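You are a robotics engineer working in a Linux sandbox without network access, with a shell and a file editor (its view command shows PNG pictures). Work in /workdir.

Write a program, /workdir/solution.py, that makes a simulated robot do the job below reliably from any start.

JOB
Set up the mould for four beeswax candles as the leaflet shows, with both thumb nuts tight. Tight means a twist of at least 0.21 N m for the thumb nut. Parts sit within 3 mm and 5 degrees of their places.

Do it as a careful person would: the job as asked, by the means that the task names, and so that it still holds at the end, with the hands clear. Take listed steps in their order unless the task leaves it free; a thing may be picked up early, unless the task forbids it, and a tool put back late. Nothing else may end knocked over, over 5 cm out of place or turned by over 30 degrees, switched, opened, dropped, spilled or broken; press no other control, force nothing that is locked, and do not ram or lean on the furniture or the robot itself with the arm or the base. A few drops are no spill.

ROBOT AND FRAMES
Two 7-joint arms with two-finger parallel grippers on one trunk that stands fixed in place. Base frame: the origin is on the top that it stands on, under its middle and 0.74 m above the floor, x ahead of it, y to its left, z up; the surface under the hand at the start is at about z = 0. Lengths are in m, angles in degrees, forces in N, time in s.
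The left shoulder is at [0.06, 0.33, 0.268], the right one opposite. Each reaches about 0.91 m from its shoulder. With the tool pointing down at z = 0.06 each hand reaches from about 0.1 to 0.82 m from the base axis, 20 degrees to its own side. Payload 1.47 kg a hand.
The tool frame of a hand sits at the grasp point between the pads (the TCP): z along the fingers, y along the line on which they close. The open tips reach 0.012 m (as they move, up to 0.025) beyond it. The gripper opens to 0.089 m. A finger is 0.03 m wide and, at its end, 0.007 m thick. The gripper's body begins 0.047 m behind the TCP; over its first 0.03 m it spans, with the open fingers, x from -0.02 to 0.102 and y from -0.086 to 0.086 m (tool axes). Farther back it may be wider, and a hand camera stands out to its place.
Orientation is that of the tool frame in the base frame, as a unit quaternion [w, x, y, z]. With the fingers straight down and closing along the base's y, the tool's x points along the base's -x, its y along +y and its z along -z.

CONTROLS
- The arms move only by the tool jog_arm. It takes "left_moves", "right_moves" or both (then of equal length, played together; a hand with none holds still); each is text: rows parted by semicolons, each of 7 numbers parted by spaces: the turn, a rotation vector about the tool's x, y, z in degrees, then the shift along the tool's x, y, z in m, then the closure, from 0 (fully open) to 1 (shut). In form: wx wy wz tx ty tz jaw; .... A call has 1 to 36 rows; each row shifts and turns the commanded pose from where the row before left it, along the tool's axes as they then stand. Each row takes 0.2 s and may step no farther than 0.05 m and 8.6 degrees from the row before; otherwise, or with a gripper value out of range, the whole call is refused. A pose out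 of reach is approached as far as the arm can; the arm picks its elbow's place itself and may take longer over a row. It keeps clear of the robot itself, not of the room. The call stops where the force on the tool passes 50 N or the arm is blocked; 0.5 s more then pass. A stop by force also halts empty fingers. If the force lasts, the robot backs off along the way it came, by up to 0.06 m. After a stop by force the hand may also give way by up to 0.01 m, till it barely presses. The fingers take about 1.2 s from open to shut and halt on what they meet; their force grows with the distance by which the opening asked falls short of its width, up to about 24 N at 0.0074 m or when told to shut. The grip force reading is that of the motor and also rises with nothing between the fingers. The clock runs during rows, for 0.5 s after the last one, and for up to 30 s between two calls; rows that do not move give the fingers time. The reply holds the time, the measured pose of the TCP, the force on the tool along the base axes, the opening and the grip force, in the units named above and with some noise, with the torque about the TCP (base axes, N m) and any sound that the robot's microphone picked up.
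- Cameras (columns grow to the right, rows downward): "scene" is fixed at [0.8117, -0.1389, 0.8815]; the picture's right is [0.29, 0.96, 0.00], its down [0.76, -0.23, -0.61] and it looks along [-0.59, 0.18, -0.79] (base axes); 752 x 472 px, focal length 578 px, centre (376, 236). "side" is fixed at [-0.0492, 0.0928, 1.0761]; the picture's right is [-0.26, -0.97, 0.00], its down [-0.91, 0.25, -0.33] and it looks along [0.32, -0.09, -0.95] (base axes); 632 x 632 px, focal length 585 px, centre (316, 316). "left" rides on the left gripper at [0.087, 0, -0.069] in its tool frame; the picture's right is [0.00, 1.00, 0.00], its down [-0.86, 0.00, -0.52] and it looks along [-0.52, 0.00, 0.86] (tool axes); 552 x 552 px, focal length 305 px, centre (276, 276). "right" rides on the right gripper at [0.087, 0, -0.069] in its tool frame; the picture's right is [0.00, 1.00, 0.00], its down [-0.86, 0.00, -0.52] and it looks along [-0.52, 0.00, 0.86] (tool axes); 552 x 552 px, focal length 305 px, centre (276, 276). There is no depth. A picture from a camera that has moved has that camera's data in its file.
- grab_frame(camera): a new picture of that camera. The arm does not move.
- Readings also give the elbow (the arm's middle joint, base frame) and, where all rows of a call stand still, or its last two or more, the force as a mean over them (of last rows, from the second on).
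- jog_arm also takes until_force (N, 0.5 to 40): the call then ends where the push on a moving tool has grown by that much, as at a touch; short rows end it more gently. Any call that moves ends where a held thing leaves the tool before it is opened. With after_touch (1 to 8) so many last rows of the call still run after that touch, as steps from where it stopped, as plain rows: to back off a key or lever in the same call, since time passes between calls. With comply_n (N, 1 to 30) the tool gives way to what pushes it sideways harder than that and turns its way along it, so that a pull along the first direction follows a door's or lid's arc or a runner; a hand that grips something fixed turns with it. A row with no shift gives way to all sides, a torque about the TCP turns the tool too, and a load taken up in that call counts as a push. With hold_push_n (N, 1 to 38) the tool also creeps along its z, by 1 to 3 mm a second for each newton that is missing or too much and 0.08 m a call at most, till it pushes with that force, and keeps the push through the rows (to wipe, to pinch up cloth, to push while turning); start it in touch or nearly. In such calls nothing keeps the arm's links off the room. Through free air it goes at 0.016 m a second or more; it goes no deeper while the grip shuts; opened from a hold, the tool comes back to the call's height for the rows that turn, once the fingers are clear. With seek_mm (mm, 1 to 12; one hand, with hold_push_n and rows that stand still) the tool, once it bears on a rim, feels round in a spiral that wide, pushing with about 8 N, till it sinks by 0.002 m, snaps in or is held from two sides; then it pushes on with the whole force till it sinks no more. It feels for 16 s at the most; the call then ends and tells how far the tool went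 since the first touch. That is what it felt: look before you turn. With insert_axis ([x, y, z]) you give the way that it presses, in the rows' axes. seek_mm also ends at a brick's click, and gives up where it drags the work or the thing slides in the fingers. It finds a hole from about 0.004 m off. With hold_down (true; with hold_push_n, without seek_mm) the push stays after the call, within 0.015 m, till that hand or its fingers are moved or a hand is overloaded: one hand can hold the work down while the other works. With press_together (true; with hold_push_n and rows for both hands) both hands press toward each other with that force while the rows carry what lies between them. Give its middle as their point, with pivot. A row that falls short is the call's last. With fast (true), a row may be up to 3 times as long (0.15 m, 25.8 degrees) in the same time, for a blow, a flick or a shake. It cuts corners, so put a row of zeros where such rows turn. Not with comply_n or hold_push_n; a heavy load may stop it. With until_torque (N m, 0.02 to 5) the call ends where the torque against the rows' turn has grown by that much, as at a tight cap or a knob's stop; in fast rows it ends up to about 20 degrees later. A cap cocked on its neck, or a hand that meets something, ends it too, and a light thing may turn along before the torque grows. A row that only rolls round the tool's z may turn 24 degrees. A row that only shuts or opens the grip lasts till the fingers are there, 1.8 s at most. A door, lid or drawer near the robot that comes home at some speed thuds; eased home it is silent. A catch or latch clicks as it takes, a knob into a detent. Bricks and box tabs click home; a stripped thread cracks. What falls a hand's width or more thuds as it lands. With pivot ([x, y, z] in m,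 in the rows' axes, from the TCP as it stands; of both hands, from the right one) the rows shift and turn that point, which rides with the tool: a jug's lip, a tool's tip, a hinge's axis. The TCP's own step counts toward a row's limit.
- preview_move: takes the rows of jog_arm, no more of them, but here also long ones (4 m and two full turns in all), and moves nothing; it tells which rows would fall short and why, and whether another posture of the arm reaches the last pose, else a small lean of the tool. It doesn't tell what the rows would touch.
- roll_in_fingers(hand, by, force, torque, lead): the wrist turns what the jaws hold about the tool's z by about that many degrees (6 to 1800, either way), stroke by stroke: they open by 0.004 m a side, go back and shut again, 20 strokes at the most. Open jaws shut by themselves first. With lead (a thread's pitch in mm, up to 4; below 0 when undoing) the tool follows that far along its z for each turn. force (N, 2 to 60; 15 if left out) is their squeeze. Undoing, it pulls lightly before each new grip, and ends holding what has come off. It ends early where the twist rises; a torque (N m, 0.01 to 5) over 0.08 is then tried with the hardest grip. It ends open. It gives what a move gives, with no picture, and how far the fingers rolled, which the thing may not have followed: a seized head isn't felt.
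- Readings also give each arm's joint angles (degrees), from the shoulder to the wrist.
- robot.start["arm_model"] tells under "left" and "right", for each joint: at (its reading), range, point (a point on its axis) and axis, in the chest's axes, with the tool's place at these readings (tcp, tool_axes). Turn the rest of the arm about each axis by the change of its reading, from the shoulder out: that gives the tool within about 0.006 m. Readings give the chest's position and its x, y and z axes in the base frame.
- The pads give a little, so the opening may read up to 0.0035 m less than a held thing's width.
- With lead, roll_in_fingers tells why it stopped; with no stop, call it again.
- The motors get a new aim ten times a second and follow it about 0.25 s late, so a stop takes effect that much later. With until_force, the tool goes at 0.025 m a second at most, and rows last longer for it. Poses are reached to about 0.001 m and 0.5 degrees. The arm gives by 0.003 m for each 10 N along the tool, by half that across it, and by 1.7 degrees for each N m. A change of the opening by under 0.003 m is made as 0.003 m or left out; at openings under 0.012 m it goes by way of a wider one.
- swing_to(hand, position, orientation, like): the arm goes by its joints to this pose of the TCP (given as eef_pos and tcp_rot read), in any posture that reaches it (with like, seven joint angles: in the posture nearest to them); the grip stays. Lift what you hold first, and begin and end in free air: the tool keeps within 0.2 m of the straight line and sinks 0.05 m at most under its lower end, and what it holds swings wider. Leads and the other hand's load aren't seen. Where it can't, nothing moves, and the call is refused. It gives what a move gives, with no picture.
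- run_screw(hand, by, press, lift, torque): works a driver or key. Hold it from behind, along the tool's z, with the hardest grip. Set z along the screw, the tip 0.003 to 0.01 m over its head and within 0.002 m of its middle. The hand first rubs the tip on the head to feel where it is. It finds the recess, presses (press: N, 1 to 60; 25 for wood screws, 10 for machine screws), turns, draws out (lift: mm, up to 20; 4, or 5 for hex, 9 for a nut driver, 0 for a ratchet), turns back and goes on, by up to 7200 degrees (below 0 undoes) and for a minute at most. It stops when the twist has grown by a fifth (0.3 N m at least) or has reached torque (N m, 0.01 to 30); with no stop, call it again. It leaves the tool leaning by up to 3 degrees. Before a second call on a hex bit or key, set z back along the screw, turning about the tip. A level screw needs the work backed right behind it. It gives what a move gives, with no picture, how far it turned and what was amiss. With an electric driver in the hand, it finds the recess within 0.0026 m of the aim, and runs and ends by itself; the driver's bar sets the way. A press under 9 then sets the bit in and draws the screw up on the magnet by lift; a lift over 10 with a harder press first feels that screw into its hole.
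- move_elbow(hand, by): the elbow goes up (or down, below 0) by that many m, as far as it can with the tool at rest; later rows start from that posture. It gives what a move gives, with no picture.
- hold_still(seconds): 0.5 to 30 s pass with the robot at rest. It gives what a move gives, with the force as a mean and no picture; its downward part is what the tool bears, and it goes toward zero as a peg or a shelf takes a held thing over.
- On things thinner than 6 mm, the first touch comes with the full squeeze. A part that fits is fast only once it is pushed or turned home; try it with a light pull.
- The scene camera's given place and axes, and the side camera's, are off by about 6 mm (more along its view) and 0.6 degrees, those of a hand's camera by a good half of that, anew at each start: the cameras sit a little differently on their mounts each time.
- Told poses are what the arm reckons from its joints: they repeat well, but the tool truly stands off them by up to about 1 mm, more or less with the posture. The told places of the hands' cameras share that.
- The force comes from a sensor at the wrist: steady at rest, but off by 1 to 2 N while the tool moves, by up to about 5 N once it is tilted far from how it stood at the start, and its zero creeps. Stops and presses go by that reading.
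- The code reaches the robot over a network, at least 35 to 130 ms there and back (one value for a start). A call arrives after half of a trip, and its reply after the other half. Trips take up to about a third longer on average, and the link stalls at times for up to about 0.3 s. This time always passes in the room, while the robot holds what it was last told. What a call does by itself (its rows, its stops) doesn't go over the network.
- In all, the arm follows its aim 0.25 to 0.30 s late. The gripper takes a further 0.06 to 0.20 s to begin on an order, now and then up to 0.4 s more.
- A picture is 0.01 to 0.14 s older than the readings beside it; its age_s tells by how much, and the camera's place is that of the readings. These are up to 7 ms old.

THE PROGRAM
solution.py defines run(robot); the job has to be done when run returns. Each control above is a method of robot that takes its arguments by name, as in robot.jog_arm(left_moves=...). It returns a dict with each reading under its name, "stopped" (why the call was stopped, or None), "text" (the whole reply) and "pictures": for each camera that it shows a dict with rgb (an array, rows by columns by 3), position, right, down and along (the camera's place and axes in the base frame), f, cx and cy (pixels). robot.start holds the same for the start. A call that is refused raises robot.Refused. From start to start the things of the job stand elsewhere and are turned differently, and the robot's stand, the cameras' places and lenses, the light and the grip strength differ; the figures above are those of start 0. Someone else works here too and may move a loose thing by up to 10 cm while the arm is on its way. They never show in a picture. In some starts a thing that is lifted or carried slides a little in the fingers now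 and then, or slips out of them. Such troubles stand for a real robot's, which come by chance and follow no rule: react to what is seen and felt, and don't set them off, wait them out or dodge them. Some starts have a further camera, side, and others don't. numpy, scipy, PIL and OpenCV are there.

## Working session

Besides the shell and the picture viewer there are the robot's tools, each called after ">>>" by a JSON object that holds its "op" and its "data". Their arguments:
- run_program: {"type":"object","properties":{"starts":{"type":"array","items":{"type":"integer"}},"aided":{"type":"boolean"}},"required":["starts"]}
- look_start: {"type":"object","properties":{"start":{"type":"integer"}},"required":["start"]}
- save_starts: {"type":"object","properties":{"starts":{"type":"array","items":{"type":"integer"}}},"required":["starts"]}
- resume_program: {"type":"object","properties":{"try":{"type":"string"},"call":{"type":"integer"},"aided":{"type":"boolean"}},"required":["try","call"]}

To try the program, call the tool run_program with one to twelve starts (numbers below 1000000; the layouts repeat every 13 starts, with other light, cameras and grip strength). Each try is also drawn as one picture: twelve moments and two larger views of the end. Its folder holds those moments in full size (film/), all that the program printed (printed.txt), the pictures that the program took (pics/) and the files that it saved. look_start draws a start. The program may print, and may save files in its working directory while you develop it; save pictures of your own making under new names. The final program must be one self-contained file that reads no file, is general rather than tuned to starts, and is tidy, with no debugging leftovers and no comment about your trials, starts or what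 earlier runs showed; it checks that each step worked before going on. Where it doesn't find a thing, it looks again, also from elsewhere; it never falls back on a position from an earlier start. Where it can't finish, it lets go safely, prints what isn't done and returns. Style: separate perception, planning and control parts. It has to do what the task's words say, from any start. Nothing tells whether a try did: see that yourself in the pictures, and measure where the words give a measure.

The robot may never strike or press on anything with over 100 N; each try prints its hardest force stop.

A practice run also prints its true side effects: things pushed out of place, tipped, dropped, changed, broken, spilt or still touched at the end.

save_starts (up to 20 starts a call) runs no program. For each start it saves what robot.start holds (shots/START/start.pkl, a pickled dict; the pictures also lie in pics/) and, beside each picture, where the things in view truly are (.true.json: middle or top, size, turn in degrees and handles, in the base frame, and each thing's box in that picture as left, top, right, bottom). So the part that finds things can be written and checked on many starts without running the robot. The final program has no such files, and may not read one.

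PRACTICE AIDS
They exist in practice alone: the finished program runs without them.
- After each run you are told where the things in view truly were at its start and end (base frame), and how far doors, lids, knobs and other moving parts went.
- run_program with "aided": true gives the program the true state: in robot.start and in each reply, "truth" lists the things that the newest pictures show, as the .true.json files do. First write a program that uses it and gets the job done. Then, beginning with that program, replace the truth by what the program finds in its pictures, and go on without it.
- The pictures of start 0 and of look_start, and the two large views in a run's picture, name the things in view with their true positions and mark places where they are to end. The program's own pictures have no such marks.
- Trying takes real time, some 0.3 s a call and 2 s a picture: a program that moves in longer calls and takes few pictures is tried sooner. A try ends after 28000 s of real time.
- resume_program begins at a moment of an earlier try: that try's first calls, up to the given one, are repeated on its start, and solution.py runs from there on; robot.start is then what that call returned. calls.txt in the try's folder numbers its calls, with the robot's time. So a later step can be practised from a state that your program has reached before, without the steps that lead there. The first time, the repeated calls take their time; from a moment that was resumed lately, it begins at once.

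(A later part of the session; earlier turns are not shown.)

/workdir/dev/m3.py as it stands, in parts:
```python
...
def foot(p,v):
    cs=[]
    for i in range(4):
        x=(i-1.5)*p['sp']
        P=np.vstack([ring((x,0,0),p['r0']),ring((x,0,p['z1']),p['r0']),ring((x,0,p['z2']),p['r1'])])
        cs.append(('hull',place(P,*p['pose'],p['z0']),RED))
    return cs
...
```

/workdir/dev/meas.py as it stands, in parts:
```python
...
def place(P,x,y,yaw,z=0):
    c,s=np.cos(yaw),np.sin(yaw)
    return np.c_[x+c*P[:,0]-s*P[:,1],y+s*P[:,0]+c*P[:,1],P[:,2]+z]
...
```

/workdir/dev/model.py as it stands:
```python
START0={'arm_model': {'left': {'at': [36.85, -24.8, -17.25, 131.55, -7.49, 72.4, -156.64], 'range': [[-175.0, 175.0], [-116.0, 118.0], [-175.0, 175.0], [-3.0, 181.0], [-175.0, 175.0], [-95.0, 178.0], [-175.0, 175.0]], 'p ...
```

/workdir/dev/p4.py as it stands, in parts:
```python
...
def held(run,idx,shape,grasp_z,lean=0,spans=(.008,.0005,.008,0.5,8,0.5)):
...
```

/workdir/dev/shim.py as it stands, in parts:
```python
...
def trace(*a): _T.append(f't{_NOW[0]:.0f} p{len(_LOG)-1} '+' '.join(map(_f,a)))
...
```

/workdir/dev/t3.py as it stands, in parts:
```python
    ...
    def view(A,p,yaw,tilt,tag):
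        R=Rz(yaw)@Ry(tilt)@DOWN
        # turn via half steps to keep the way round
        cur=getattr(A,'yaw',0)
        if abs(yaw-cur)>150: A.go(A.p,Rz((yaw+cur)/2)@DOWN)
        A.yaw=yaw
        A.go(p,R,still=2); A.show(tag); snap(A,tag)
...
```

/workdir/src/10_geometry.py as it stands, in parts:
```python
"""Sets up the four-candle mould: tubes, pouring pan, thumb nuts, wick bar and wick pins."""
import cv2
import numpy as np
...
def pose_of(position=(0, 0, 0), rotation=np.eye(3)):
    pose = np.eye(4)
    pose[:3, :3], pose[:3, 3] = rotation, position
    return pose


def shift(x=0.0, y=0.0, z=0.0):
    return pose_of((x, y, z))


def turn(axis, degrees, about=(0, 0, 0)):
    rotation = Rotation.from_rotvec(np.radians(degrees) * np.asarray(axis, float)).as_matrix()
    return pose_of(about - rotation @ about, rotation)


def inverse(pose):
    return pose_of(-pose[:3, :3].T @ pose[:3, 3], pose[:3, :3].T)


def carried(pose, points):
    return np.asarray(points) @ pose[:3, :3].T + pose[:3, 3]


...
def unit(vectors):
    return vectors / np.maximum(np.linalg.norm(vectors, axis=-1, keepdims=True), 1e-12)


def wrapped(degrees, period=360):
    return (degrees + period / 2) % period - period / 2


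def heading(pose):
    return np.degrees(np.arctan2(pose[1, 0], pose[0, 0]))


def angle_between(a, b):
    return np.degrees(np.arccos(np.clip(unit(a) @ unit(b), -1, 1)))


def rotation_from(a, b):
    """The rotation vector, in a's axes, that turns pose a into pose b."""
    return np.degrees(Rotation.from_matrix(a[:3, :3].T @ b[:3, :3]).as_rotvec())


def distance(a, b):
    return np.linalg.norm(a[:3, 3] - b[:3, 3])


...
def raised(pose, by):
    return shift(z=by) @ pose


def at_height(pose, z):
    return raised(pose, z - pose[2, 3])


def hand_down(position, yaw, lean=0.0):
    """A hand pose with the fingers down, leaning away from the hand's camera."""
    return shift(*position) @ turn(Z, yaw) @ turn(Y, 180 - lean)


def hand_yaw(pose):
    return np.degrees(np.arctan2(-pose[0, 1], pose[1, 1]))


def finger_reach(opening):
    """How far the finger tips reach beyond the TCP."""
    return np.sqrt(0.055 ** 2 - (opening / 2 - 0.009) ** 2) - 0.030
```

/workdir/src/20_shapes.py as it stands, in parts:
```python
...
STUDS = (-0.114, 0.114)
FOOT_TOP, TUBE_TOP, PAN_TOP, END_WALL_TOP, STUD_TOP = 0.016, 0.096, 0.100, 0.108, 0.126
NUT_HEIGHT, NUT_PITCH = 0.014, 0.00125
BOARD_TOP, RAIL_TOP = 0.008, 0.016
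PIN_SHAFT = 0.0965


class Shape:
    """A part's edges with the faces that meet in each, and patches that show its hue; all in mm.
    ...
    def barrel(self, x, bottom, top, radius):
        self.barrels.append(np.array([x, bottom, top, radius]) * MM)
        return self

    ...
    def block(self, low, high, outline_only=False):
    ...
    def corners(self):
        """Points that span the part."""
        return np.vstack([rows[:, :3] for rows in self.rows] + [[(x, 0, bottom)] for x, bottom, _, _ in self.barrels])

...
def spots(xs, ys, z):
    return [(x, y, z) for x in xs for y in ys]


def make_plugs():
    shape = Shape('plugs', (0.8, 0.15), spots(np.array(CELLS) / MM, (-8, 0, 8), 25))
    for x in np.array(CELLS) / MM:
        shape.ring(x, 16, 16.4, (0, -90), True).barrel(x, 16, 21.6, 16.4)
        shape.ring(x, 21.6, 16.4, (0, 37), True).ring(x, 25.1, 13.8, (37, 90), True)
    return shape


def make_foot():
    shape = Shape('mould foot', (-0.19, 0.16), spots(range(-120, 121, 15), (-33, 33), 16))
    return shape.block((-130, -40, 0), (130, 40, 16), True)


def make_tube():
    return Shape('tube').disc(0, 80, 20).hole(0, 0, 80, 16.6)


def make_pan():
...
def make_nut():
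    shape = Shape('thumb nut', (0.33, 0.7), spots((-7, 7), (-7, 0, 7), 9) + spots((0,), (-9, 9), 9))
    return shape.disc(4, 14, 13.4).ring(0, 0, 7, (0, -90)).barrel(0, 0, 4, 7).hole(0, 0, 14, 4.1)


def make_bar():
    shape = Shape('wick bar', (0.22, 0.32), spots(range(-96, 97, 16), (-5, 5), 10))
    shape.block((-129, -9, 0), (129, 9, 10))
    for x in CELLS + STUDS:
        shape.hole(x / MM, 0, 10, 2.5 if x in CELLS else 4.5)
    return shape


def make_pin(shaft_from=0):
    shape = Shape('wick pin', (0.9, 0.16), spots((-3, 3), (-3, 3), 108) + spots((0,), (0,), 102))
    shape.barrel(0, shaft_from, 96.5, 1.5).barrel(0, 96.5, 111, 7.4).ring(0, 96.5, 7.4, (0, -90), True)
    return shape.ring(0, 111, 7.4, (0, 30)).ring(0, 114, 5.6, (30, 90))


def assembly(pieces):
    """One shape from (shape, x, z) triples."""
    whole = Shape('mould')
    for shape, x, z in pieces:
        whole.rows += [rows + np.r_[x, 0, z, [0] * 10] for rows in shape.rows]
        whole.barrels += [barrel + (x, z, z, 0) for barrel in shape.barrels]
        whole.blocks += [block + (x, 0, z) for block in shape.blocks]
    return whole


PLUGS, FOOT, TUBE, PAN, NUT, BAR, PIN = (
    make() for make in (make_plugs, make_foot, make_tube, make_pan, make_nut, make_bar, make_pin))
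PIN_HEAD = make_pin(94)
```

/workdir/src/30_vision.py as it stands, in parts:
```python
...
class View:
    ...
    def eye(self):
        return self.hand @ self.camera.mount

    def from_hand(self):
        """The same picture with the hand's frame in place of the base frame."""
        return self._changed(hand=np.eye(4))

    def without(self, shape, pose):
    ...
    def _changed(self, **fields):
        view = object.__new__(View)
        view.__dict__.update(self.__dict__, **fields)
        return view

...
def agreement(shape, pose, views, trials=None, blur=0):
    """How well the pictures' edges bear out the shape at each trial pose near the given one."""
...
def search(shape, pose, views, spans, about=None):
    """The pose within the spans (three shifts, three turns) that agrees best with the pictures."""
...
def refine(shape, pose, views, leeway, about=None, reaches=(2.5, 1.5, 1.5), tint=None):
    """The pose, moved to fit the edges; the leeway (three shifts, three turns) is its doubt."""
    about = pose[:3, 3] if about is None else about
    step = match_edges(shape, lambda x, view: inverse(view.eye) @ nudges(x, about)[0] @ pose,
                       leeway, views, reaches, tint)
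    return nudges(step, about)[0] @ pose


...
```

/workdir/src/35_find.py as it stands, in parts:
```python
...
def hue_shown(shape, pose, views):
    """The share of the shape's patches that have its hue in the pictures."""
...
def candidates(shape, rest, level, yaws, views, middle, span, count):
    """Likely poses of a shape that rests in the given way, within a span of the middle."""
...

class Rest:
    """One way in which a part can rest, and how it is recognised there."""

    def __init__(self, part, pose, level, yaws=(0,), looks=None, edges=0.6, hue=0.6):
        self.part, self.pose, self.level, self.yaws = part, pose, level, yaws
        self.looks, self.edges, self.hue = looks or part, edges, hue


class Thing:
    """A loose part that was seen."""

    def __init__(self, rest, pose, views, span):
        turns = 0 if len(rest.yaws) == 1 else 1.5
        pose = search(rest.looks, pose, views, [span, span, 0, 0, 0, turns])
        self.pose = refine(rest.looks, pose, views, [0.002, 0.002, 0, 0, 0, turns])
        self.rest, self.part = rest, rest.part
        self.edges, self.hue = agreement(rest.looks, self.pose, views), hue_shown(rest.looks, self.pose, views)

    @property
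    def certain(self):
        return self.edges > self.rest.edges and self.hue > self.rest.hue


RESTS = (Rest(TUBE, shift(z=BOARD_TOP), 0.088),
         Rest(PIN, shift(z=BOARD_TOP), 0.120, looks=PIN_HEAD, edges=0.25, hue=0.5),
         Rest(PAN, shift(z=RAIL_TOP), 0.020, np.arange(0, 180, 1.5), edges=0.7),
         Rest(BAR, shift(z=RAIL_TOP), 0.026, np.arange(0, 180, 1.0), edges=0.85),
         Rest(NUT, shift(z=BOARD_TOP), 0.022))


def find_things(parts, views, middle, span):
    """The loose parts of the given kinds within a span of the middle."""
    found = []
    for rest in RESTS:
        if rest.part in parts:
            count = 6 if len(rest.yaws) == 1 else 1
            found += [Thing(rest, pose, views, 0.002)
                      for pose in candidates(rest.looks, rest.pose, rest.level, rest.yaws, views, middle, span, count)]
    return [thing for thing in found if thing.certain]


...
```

View /workdir/v/a.png

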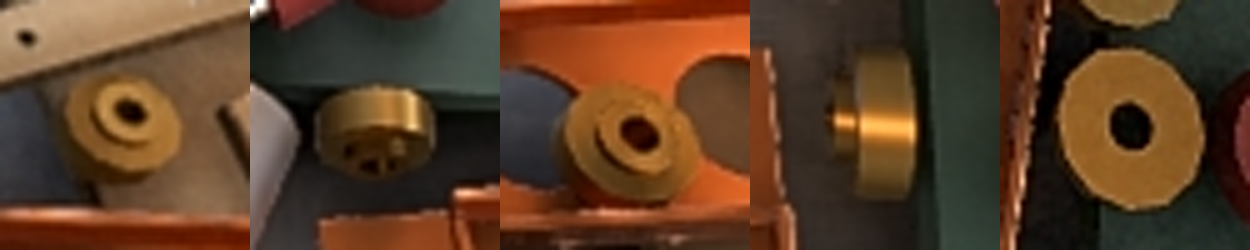

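```bash
cd /workdir; cp -r src src_v1; python3 - <<'EOF'
import re
p='src/20_shapes.py'; s=open(p).read()
s=s.replace("""FOOT_TOP, TUBE_TOP, PAN_TOP, END_WALL_TOP, STUD_TOP = 0.016, 0.096, 0.100, 0.108, 0.126
NUT_HEIGHT, NUT_PITCH = 0.014, 0.00125
BOARD_TOP, RAIL_TOP = 0.008, 0.016
PIN_SHAFT = 0.0965
""","""FOOT_TOP, PLUG_TOP, TUBE_TOP, PAN_TOP, END_WALL_TOP = 0.016, 0.025, 0.096, 0.100, 0.108
THREAD_START, NUT_TOP, BAR_TOP, STUD_TOP = 0.1078, 0.1143, 0.1243, 0.126
BOARD_TOP, RAIL_TOP = 0.008, 0.016
NUT_PITCH, PIN_SHAFT = 0.00125, 0.0965
""")
s=s.replace("""def assembly(pieces):""","""def make_leaflet():
    return Shape('leaflet', (0, 0), spots(range(-200, 201, 20), (8,), 0)).block((-210, 0, -1), (210, 328, 0), True)


def assembly(pieces):""")
s=s.replace("""PLUGS, FOOT, TUBE, PAN, NUT, BAR, PIN = (
    make() for make in (make_plugs, make_foot, make_tube, make_pan, make_nut, make_bar, make_pin))
PIN_HEAD = make_pin(94)
""","""PLUGS, FOOT, TUBE, PAN, NUT, BAR = make_plugs(), make_foot(), make_tube(), make_pan(), make_nut(), make_bar()
PIN, PIN_HEAD, LEAFLET = make_pin(), make_pin(94), make_leaflet()
STUD_PAIR = Shape('studs').barrel(-114, 16, 126, 4).barrel(114, 16, 126, 4)
SLEEVE = Shape('pin sleeve').barrel(0, 0, 45, 7.5)
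GROUND = Shape('ground').block((-900, -900, -200), (900, 900, 0))


class Place:
    \"\"\"Where a part belongs on the foot, and the height at which it first meets what guides it there.\"\"\"

    def __init__(self, part, x, z, entry):
        self.part, self.x, self.z, self.entry = part, x, z, entry

    def pose(self, foot):
        return foot @ shift(self.x, 0, self.z)
""")
open(p,'w').write(s)

p='src/30_vision.py'; s=open(p).read()
s=s.replace('''    def from_hand(self):
        """The same picture with the hand's frame in place of the base frame."""
        return self._changed(hand=np.eye(4))
''','''    def moved(self, change):
        """The same picture, as if the hand had stood elsewhere by that change."""
        return self._changed(hand=change @ self.hand)
''')
open(p,'w').write(s)

p='src/35_find.py'; s=open(p).read()
s=s[:s.index('class Rest:')]+'''class Rest:
    """One way in which a part rests, the level at which it shows best, and the scores that prove it."""

    def __init__(self, part, pose, level, yaws=(0,), edges=0.6, hue=0.6, racked=False):
        self.part, self.pose, self.level, self.yaws = part, pose, level, yaws
        self.edges, self.hue, self.racked = edges, hue, racked
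        self.looks = PIN_HEAD if part is PIN and racked else part


def tipped(degrees, pivot, height):
    """A part turned over about a point of its axis, which ends at that height."""
    return shift(z=height) @ turn(Y, degrees) @ shift(z=-pivot)


RACKED = (Rest(TUBE, shift(z=BOARD_TOP), 0.088, racked=True),
          Rest(PIN, shift(z=BOARD_TOP), 0.120, edges=0.2, hue=0.4, racked=True),
          Rest(PAN, shift(z=RAIL_TOP), 0.020, np.arange(0, 180, 1.5), edges=0.7, racked=True),
          Rest(BAR, shift(z=RAIL_TOP), 0.026, np.arange(0, 180, 1.0), edges=0.85, racked=True),
          Rest(NUT, shift(z=BOARD_TOP), 0.022, racked=True))
ASTRAY = (Rest(TUBE, np.eye(4), 0.080, edges=0.75),
          Rest(TUBE, tipped(90, 0.04, 0.02), 0.020, np.arange(0, 180, 6), edges=0.68),
          Rest(PIN, tipped(86, 0.104, 0.0074), 0.006, np.arange(0, 360, 3), hue=0.4),
          Rest(PAN, np.eye(4), 0.004, np.arange(0, 180, 1.5), hue=0.5),
          Rest(BAR, np.eye(4), 0.010, np.arange(0, 180, 1.0), edges=0.8),
          Rest(NUT, np.eye(4), 0.014, hue=0.3),
          Rest(NUT, tipped(180, 0.014, 0), 0.011, hue=0.3),
          Rest(NUT, tipped(90, 0.009, 0.013), 0.013, np.arange(0, 360, 15), hue=0.3))


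class Thing:
    """A loose part, fitted to the pictures within a span and a tilt of a first guess."""

    def __init__(self, rest, pose, views, span, tilt=0.0):
        self.rest, self.part = rest, rest.part
        about, free = carried(pose, self.part.patches.mean(0) if self.part.hue else self.part.middle), not rest.racked
        turns = 1.5 * (len(rest.yaws) > 1)
        spans = [span, span, span * free, tilt * free, tilt * free, max(turns, 0.4 * tilt * free)]
        pose = search(rest.looks, pose, views, spans, about) if span else pose
        leeway = [0.002, 0.002, 0.002 * free, 2 * free, 2 * free, turns]
        self.pose = refine(rest.looks, pose, views, leeway, about)
        scores = sorted(agreement(rest.looks, self.pose, [view]) for view in views)
        self.edges = np.mean(scores[-2:])
        self.hue = np.mean(sorted(hue_shown(rest.looks, self.pose, [view]) for view in views)[-2:])

    @property
    def certainty(self):
        """1 or more where the pictures prove the part."""
        return self.edges / self.rest.edges * min(1, self.hue / self.rest.hue) ** 2

    @property
    def middle(self):
        return carried(self.pose, self.part.middle)


def find_things(rests, views, middle, span, supports=(0,), count=6):
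    """Loose parts within a span of the middle, on supports of these heights; the most certain first."""
    things = []
    for rest in rests:
        long = rest.part in (PAN, BAR)
        for support in supports:
            for pose in candidates(rest.looks, raised(rest.pose, support), rest.level + support, rest.yaws,
                                   views, middle, span, 1 if long else count):
                things.append(Thing(rest, pose, views, 0.002 if rest.racked else 0.007, 8 if long else 15))
    distinct = []
    for thing in sorted(things, key=lambda thing: -thing.certainty):
        if not any(other.part is thing.part and np.linalg.norm(other.middle - thing.middle) < 0.02 for other in distinct):
            distinct.append(thing)
    return distinct


def find_bare_foot(views, middle, span):
    """The bare foot, with its x axis towards the robot's right, or None."""
    for pose in candidates(PLUGS, np.eye(4), 0.022, np.arange(-180, 0, 2), views, middle, span, 3):
        if min(hue_shown(PLUGS, pose, views), hue_shown(FOOT, pose, views)) > 0.4:
            return pose
    return None


def find_leaflet(views):
    """The leaflet that leans in front of the robot, or None."""
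    pose, = candidates(LEAFLET, turn(X, 54), 0, np.arange(-120, -60, 1.0), views, (0.5, 0), (0.12, 0.3), 1)
    return pose if hue_shown(LEAFLET, pose, views) > 0.5 else None


def fit_level(shape, pose, views, span):
    """A level shape's pose within a span of the given one, and how well the pictures bear it out."""
    pose = search(shape, pose, views, [span, span, 0, 0, 0, span / 0.002]) if span else pose
    pose = refine(shape, pose, views, [0.001, 0.001, 0, 0, 0, 0.5])
    return pose, agreement(shape, pose, views)


def find_mould(shape, foot, views):
    """The foot's pose, from all that is built on it, or None. It may have been pushed elsewhere."""
    pose, score = fit_level(shape, foot, views, 0.003)
    if score < 0.65:
        yaws = heading(foot) + np.arange(-44, 45, 2)
        guesses = candidates(FOOT, np.eye(4), FOOT_TOP, yaws, views, foot[:2, 3], (0.12, 0.12), 5)
        pose, score = max([(pose, score)] + [fit_level(shape, guess, views, 0.008) for guess in guesses],
                          key=lambda fit: fit[1])
    trace('mould', inverse(foot) @ pose, round(score, 2))  #DEV
    return pose if score > 0.55 else None


def is_seated(place, foot, views):
    """Whether the pictures show the part at its place."""
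    looks, seat = PIN_HEAD if place.part is PIN else place.part, place.pose(foot)
    seen = refine(looks, seat, views, [0.001, 0.001, 0.002, 0, 0, 0.5])
    edges, hue = agreement(looks, seen, views), hue_shown(looks, seen, views)
    trace('seated', place.part.name, inverse(seat) @ seen, round(edges, 2), round(hue, 2))  #DEV
    return distance(seen, seat) < 0.003 and (edges > 0.3 and hue > 0.3 if place.part is PIN else edges > 0.65)


def between_pads(part, held, pads):
    """The pose that shutting the flat pads gives a part: square to them and midway between them."""
    side = Y * np.sign(held[1, 1]) if part in (PAN, BAR) else Y
    up = unit(held[:3, 2] * (1, 0, 1))
    about = carried(inverse(held), pads) * ((1, 0, 1) if part in (PAN, BAR) else Z)
    pose = pose_of(rotation=np.column_stack([np.cross(side, up), side, up]))
    return shift(*(carried(held, about) * (1, 0, 1) - carried(pose, about))) @ pose


def find_in_hand(part, held, pads, views):
    """The held part's pose in the first view's tool frame, and how well the pictures bear it out."""
    views = [view.moved(inverse(views[0].hand)) for view in views]
    spans, leeway = [0.012, 0, 0.012, 0, 15, 0], [0.002, 0.0005, 0.002, 0.5, 2, 0.5]
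    if part is PIN:
        spans, leeway = [0.006, 0.001, 0.008, 1, 12, 0], [0.001, 0.0005, 0.002, 0.5, 2, 0.5]
    kept, slid = (refine(part, pose, views, leeway, pads) for pose in (held, search(part, held, views, spans, pads)))
    return max([(kept, agreement(part, kept, views) + 0.05), (slid, agreement(part, slid, views))],
               key=lambda fit: fit[1])
'''
open(p,'w').write(s)
EOF
cat > src/40_plan.py <<'EOF'

# ======================================================================================
# Planning: postures, grasps and hand poses
# ======================================================================================
MIRROR = {'left': 1, 'right': -1}
SHOULDER = np.array([0.06, 0.33])
# With the wrist flipped over, a hand pointing down reaches close to its own arm's base.
FLIP_PATH = ((0, -25, 0, 120, 0, 85, -90), (-30, -12, 35, 110, 50, 35, -80), (-65, 8, 80, 102, 100, -15, -70),
             (-100, 22, 120, 108, 135, -60, -60), (-110, 31, 128, 117, 155, -84, -58))
SWING_RADIUS = 0.215
CLEAR_HEIGHT = 0.165
FINGER_HALF_WIDTH = 0.015


class Kinematics:
    """The arm's joints, as the robot describes them."""

    def __init__(self, start, side):
        model = start['arm_model'][side]
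        self.mirror = MIRROR[side]
        self.at, self.axes = np.array(model['at']), unit(np.array(model['axis']))
        self.low, self.high = (np.array(model['range']) + (2, -2)).T
        self.points = np.array(model['point']) + start['chest position']
        self.tool = pose_of(np.array(model['tcp']) + start['chest position'], np.array(model['tool_axes']).T)
        self.shoulder = SHOULDER * (1, self.mirror)

    def forward(self, joints):
        """The hand's pose, and each joint's point and axis."""
        pose, points, axes = np.eye(4), [], []
        for point, axis, change in zip(self.points, self.axes, joints - self.at):
            points.append(carried(pose, point))
            axes.append(pose[:3, :3] @ axis)
            pose = pose @ turn(axis, change, point)
        return pose @ self.tool, np.array(points), np.array(axes)

    def posture(self, hand):
        """Joint angles with the wrist flipped that come nearest to the pose, and whether they reach it."""
        bearing = self.mirror * self.bearing(hand)
        roll = wrapped(self.mirror * hand_yaw(hand) - bearing + 20)
        joints, ease = np.array([-60 - bearing, 18, 70, 135, 155, -45, roll]), np.array([1, 1, 1, 1, 0.1, 1, 1])
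        for _ in range(80):
            pose, points, axes = self.forward(joints)
            miss = np.r_[hand[:3, 3] - pose[:3, 3], 0.3 * pose[:3, :3] @ np.radians(rotation_from(pose, hand))]
            if np.linalg.norm(miss) < 1e-4:
                return joints, True
            slopes = np.vstack([np.cross(axes, pose[:3, 3] - points).T, 0.3 * axes.T]) * ease
            step = np.degrees(ease * np.linalg.solve(slopes.T @ slopes + 1e-5 * np.eye(7), slopes.T @ miss))
            joints += step * min(1, 12 / np.abs(step).max())
            joints[6] = wrapped(joints[6])
            ease[:6] *= (self.low < joints)[:6] & (joints < self.high)[:6]
            joints[:6] = np.clip(joints, self.low, self.high)[:6]
        return joints, False

    def bearing(self, pose):
        return np.degrees(np.arctan2(*(pose[:2, 3] - self.shoulder)[::-1]))

    def radius(self, pose):
        return np.linalg.norm(pose[:2, 3] - self.shoulder)

    def has_room(self, hand):
        """Whether the wrist and the hand's camera stay far enough from the arm's own base."""
        return (self.radius(hand @ shift(z=-0.21)) > (0.175 if hand[2, 3] < 0.085 else 0.147)
                and self.radius(hand @ shift(x=0.1)) > 0.15)

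    def swing_point(self, hand):
        """The pose, moved outwards to where the arm can swing to and from."""
        outwards = unit(hand[:2, 3] - self.shoulder) * max(0, SWING_RADIUS - self.radius(hand))
        return shift(*outwards) @ hand


def hand_points(opening):
    """Points on the fingers, under the gripper's body and round the wrist, in the tool frame."""
    inner, tip = opening / 2, finger_reach(opening)
    profile = [(0, 0), (0.007, 0), (0.007, 0.008), (0.013, 0.009), (0, 0.012), (0.014, 0.02), (0, 0.024),
               (0.021, 0.034), (0, 0.04), (0.027, 0.048), (0.036, 0.06)]
    fingers = [(x, side * (inner + out), tip - back) for x in np.linspace(-1, 1, 7) * FINGER_HALF_WIDTH
               for side in (-1, 1) for out, back in profile]
    body = [(x, y, -0.047) for x in np.linspace(-0.02, 0.102, 11) for y in np.linspace(-0.086, 0.086, 15)]
    wrist = [(0.05 * np.cos(angle), 0.05 * np.sin(angle), z) for angle in np.arange(16) * np.pi / 8 for z in (-0.1, -0.15)]
    return np.array(fingers + body + wrist)


def clearance(hand, opening, obstacles):
    """The gap that the hand keeps to the obstacles on its way down to this pose."""
    points = carried(hand, hand_points(opening))
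    points = np.vstack([points + rise * Z for rise in (0, 0.015, 0.03, 0.05, 0.08)])
    return min([1.0] + [shape.gap(carried(inverse(pose), points)) for shape, pose in obstacles])


class Grip:
    """One way to take a part.

    It has the part's width there, the opening for it, the finger tips' height over the part's underside,
    and the leans to try. On a lying part it lies at a height of the part's own axis, at these yaws from it.
    """

    def __init__(self, width, opening, tips, leans, along=0.0, yaws=(0, 180), cost=0):
        self.width, self.opening, self.tips, self.leans = width, opening, tips, leans
        self.along, self.yaws, self.cost = along, yaws, cost


UPRIGHT, LYING, FLIPPED = 'upright', 'lying', 'flipped'
ANY_LEAN, ENDWISE = (0, 12, -15, -30, -45), (90, -90)
GRIPS = {
    (TUBE, UPRIGHT): [Grip(0.040, 0.060, 0.058, (0, 4, 8)), Grip(0.040, 0.050, 0.064, (0, -15, -30, 15), cost=3)],
    (PAN, UPRIGHT): [Grip(0.054, 0.074, 0, (0, 6, 12)), Grip(0.054, 0.062, 0.008, (0, -15, 15), cost=3)],
    (NUT, UPRIGHT): [Grip(0.027, 0.044, 0.0045, (0, 5, 8, 11, 14)), Grip(0.027, 0.035, 0.007, (0, -15, -30), cost=3)],
    (BAR, UPRIGHT): [Grip(0.018, 0.036, 0, (0, 6, 12)), Grip(0.018, 0.026, 0.004, (0, -15, 15), cost=3)],
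    (PIN, UPRIGHT): [Grip(0.015, 0.032, 0.098, (0, 4, 8))],
    (TUBE, LYING): [Grip(0.040, opening, 0.011, (25, 20) + ANY_LEAN, along, cost=cost)
                    for opening, along, cost in ((0.058, 0.055, 0), (0.05, 0.04, 1), (0.05, 0.065, 1), (0.05, 0.015, 2))]
    + [Grip(0.080, 0.089, 0.006, ANY_LEAN, 0.04, ENDWISE, 2)],
    (PIN, LYING): [Grip(0.015, 0.028, 0.002, (24, 20) + ANY_LEAN, 0.099)]
    + [Grip(0.003, 0.016, tips, ANY_LEAN, along, cost=2) for tips, along in ((0.0045, 0.07), (0.006, 0.04))],
    (NUT, LYING): [Grip(0.027, 0.039, 0.008, (24, 20) + ANY_LEAN, 0.013), Grip(0.014, 0.026, 0.008, ANY_LEAN, 0.007, ENDWISE, 2)],
    (NUT, FLIPPED): [Grip(0.027, 0.039, 0.003, (20,) + ANY_LEAN)]}
RADII = {TUBE: 0.020, PIN: 0.0074, NUT: 0.013}
LEAST_RIGHTING_LEAN = 20


def attitude(thing):
    rise = thing.pose[2, 2]
    return LYING if abs(rise) < 0.7 else UPRIGHT if rise > 0 or thing.part is not NUT else FLIPPED


class Grasp:
    """A grip on a thing by one arm, at a yaw and a lean."""

    def __init__(self, side, thing, grip, yaw, lean):
        self.side, self.thing, self.grip, self.yaw, self.lean = side, thing, grip, yaw, lean
        self.part, self.attitude = thing.part, attitude(thing)
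        self.frame = self._frame()
        tips = max(grip.tips, 0.001 + FINGER_HALF_WIDTH * np.sin(np.radians(abs(lean))))
        self.hand = (self.frame @ hand_down(tips * Z, yaw if self.attitude == LYING else 0, lean)
                     @ shift(z=-finger_reach(grip.width)))

    def _frame(self):
        """Under the gripped spot with z upwards; a lying part's top points along -x."""
        pose, axis = self.thing.pose, self.thing.pose[:3, 2]
        if self.attitude == LYING:
            up = unit(Z - axis[2] * axis)
            under = carried(pose, self.grip.along * Z) - RADII[self.part] * up
            return pose_of(under, np.column_stack([-axis, np.cross(axis, up), up]))
        up = axis * np.sign(axis[2])
        yaw = self.yaw + (heading(pose) if self.part in (PAN, BAR) else 0)
        under = self.thing.middle - self.part.middle[2] * up
        return shift(*under) @ turn(unit(np.cross(Z, up)), angle_between(Z, up)) @ turn(Z, yaw)

    def on(self, thing):
        """The same grasp on the thing as it was seen anew."""
        return Grasp(self.side, thing, self.grip, self.yaw, self.lean)

    @property
    def pads(self):
        """The middle of the pads' hold, in the tool frame."""
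        return (finger_reach(self.grip.width) - 0.006) * Z

    @property
    def rights(self):
        """Whether leaning the hand back gives a tipped part a quarter turn towards upright."""
        return (self.side == 'left' and self.lean >= LEAST_RIGHTING_LEAN
                and (self.attitude == FLIPPED or self.attitude == LYING and self.yaw == 0))

    @property
    def can_seat(self):
        return self.attitude == UPRIGHT or self.part is PIN and self.rights


def grasp_options(thing, side, kinematics):
    """All grasps of one arm on the thing, each with its cost."""
    pointing = attitude(thing) != LYING and thing.part not in (PAN, BAR)
    liked = kinematics.bearing(thing.pose) + 180 if pointing and thing.part is not PIN else -90 * kinematics.mirror
    for grip in GRIPS.get((thing.part, attitude(thing)), ()):
        for yaw in liked + np.arange(0, 360, 15) if pointing else grip.yaws:
            for lean in grip.leans:
                grasp = Grasp(side, thing, grip, yaw, lean)
                cost = grip.cost + abs(wrapped(hand_yaw(grasp.hand) - liked)) / 90 + 10 * kinematics.radius(grasp.hand)
                if grasp.attitude == UPRIGHT:
                    yield cost + abs(lean) / 8, grasp
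                else:
                    yield cost + (-lean / 8 if grasp.rights else 8 + abs(lean) / 20), grasp


def plan_grasp(thing, arms, obstacles, failed):
    """The best grasp on the thing that is unlike the failed hand poses, or None; arms maps sides to kinematics."""
    things = [thing]
    if thing.part is TUBE and attitude(thing) == LYING:
        things.append(copy.copy(thing))
        things[1].pose = thing.pose @ turn(Y, 180, TUBE.middle)
    underside = min(carried(thing.pose, thing.part.corners())[:, 2].min(), np.inf)
    ground = [(GROUND, shift(z=BOARD_TOP if thing.rest.racked else max(underside - 0.001, 0) * (underside > 0.004)))]
    options = []
    for side, kinematics in arms.items():
        for cost, grasp in (option for thing in things for option in grasp_options(thing, side, kinematics)):
            hand = grasp.hand
            if not kinematics.has_room(hand) or kinematics.radius(hand) > 0.62 or any(
                    distance(hand, other) < 0.008 and np.linalg.norm(rotation_from(hand, other)) < 12 for other in failed):
                continue
            gap = clearance(hand, grasp.grip.opening, obstacles)
            if gap > 0.001 and clearance(hand, grasp.grip.width, ground) > -0.001:
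                options.append((cost + max(0, 0.006 - gap) / 0.001, grasp))
    for _, grasp in sorted(options, key=lambda option: option[0]):
        kinematics = arms[grasp.side]
        if all(kinematics.posture(hand)[1] for hand in (grasp.hand, kinematics.swing_point(at_height(grasp.hand, 0.24)))):
            return grasp
    return None


def plan_seating(part, held, seat, yaw):
    """The hand pose, at about that yaw, that puts a part held in this way at its seat."""
    level = hand_down((0, 0, 0), yaw)
    axis = (level @ held)[:3, 2]
    hand = turn(unit(np.cross(axis, Z)), angle_between(axis, Z)) @ level
    if part in (PAN, BAR):
        hand = turn(Z, wrapped(heading(seat) - heading(hand @ held), 180)) @ hand
    return shift(*(seat[:3, 3] - (hand @ held)[:3, 3])) @ hand


def plan_setting_down(grasp, held, foot, obstacles):
    """The hand pose that rests a held part on the free table in front of the mould.

    A grasp that rights the part turns it by a quarter. A part that stays lying points to the robot's right,
    which suits a righting grasp. An upright pin cannot stand, so it is laid down as far as the hand can lean.
    """
    upright = grasp.attitude == UPRIGHT
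    tilt = 90 if grasp.rights else 60 if upright and grasp.part is PIN else 0
    yaw = 0 if upright and grasp.side == ('right' if tilt else 'left') else 180
    hand = turn(Z, heading(foot) + yaw) @ turn(Y, tilt) @ inverse(grasp.frame) @ grasp.hand
    body = carried(hand @ held, grasp.part.corners())
    lowest = min(body[:, 2].min(), carried(hand, hand_points(grasp.grip.width))[:, 2].min())
    middle = np.r_[carried(hand @ held, grasp.part.middle)[:2], lowest]

    def room(spot):
        change = shift(*(spot - middle))
        gaps = [shape.gap(carried(inverse(pose) @ change, body)) for shape, pose in obstacles]
        return min(clearance(change @ hand, grasp.grip.opening, obstacles), *gaps, 0.03)

    free_table = [carried(foot, (x, y, 0)) for y in (0.135, 0.12, 0.15, 0.105) for x in (0, -0.03, 0.03, -0.06)]
    return shift(*(max(free_table, key=room) - middle)) @ hand
EOF
sed -i 's/^import cv2$/import copy\n\nimport cv2/' src/10_geometry.py
cat > dev/k8.py <<'EOF'
exec(open('/workdir/dev/lib.py').read()); exec(open('/workdir/dev/model.py').read())
K=Kinematics(START0,'left')
for name,pos,yaw,lean in [('std',(0.22,y,z),-90,0) for y in(0.1,-0.1) for z in(0.1,0.3)]+[('far',(x,y,z),180,0) for x,y in((0.47,0),(0.5,-0.1),(0.3,-0.2),(0.62,0.33)) for z in(0.04,0.24)]+[('mid',(0.35,0.02,z),90,l) for z in(0.035,0.24) for l in(25,-65)]+[('pin',(x,y,z),60,-68) for x,z in((0.22,0.135),(0.22,0.27),(0.35,0.28)) for y in(-0.05,0.095)]+[('watch',(0.34,y,0.2),-135,20) for y in(0.07,0.21)]:
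    j,ok=K.posture(hand_down(pos,yaw,lean)); P=K.forward(j)[1]
    print(name,pos,yaw,lean,j.round(),ok,'elbow',P[3].round(2),'wrist',P[5].round(2))
EOF
python3 dev/k8.py
```

```text
std (0.22, 0.1, 0.1) -90 0 [-16.  17.  82. 137. 155. -44.  -7.] True elbow [0.16 0.31 0.55] wrist [0.23 0.02 0.35]
std (0.22, 0.1, 0.3) -90 0 [-42.  28. 121. 117. 156. -80.  -3.] True elbow [0.18 0.37 0.54] wrist [0.22 0.02 0.55]
std (0.22, -0.1, 0.1) -90 0 [ 46.  39.  36.  92. 154. -58.   0.] True elbow [0.19 0.15 0.47] wrist [ 0.22 -0.18  0.35]
std (0.22, -0.1, 0.3) -90 0 [ 43.  35.  49.  68. 155. -88.  -3.] True elbow [0.18 0.17 0.49] wrist [ 0.22 -0.18  0.55]
far (0.47, 0, 0.04) 180 0 [  26.   57.   27.   68.  154.  -61. -125.] True elbow [0.29 0.19 0.39] wrist [ 0.51 -0.06  0.29]
far (0.47, 0, 0.24) 180 0 [  28.   52.   34.   42.  154.  -91. -130.] True elbow [0.27 0.18 0.41] wrist [ 0.52 -0.06  0.49]
far (0.5, -0.1, 0.04) 180 0 [  39.   77.   27.   28.  152.  -78. -128.] False elbow [0.27 0.12 0.29] wrist [ 0.52 -0.13  0.28]
far (0.5, -0.1, 0.24) 180 0 [  39.   64.   54.   20.  129.  -93. -126.] False elbow [0.25 0.12 0.37] wrist [ 0.48 -0.11  0.5 ]
far (0.3, -0.2, 0.04) 180 0 [  60.   77.   28.   28.  152.  -78. -106.] False elbow [0.18 0.06 0.29] wrist [ 0.32 -0.26  0.29]
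far (0.3, -0.2, 0.24) 180 0 [  59.   61.   37.   26.  147.  -93. -105.] False elbow [0.17 0.08 0.37] wrist [ 0.3  -0.23  0.48]
far (0.62, 0.33, 0.04) 180 0 [  -9.   67.   27.   47.  154.  -70. -168.] True elbow [0.35 0.35 0.34] wrist [0.69 0.31 0.29]
far (0.62, 0.33, 0.24) 180 0 [  -2.   59.   12.   27.  170.  -93. -177.] False elbow [0.34 0.33 0.38] wrist [0.67 0.33 0.48]
mid (0.35, 0.02, 0.035) 90 25 [ 47.  55.  15.  79. 153. -73. 162.] True elbow [0.23 0.12 0.4 ] wrist [ 0.37 -0.15  0.23]
mid (0.35, 0.02, 0.035) 90 -65 [-51.  82.  69. 129. 155. -12. 103.] True elbow [0.28 0.53 0.29] wrist [0.42 0.24 0.16]
mid (0.35, 0.02, 0.24) 90 25 [ 62.  40. -14.  67. 173. -93. 141.] False elbow [0.18 0.14 0.46] wrist [ 0.4  -0.14  0.44]
mid (0.35, 0.02, 0.24) 90 -65 [-60.  66. 103. 132. 155. -24. 137.] True elbow [0.24 0.53 0.4 ] wrist [0.4  0.22 0.39]
pin (0.22, -0.05, 0.135) 60 -68 [-33.  81.  84. 127. 155. -28. 111.] True elbow [0.33 0.45 0.31] wrist [0.39 0.1  0.25]
pin (0.22, 0.095, 0.135) 60 -68 [-62.  85.  84. 139. 155. -44. 102.] True elbow [0.24 0.56 0.29] wrist [0.4  0.25 0.24]
pin (0.22, -0.05, 0.27) 60 -68 [-34.  75. 106. 124. 156. -37. 131.] True elbow [0.32 0.45 0.36] wrist [0.37 0.1  0.41]
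pin (0.22, 0.095, 0.27) 60 -68 [-59.  89. 114. 137. 156. -53. 130.] True elbow [0.25 0.56 0.3 ] wrist [0.38 0.25 0.41]
pin (0.35, -0.05, 0.28) 60 -68 [-24.  80. 102.  95. 156. -57. 120.] True elbow [0.34 0.4  0.33] wrist [0.51 0.1  0.41]
pin (0.35, 0.095, 0.28) 60 -68 [-46.  87. 108. 107. 156. -67. 119.] True elbow [0.3 0.5 0.3] wrist [0.51 0.25 0.41]
watch (0.34, 0.07, 0.2) -135 20 [-25.  43.  83. 105. 155. -67. -72.] True elbow [0.27 0.37 0.48] wrist [0.43 0.06 0.44]
watch (0.34, 0.21, 0.2) -135 20 [-57.  43.  94. 118. 156. -70. -86.] True elbow [0.21 0.47 0.49] wrist [0.45 0.21 0.43]
```

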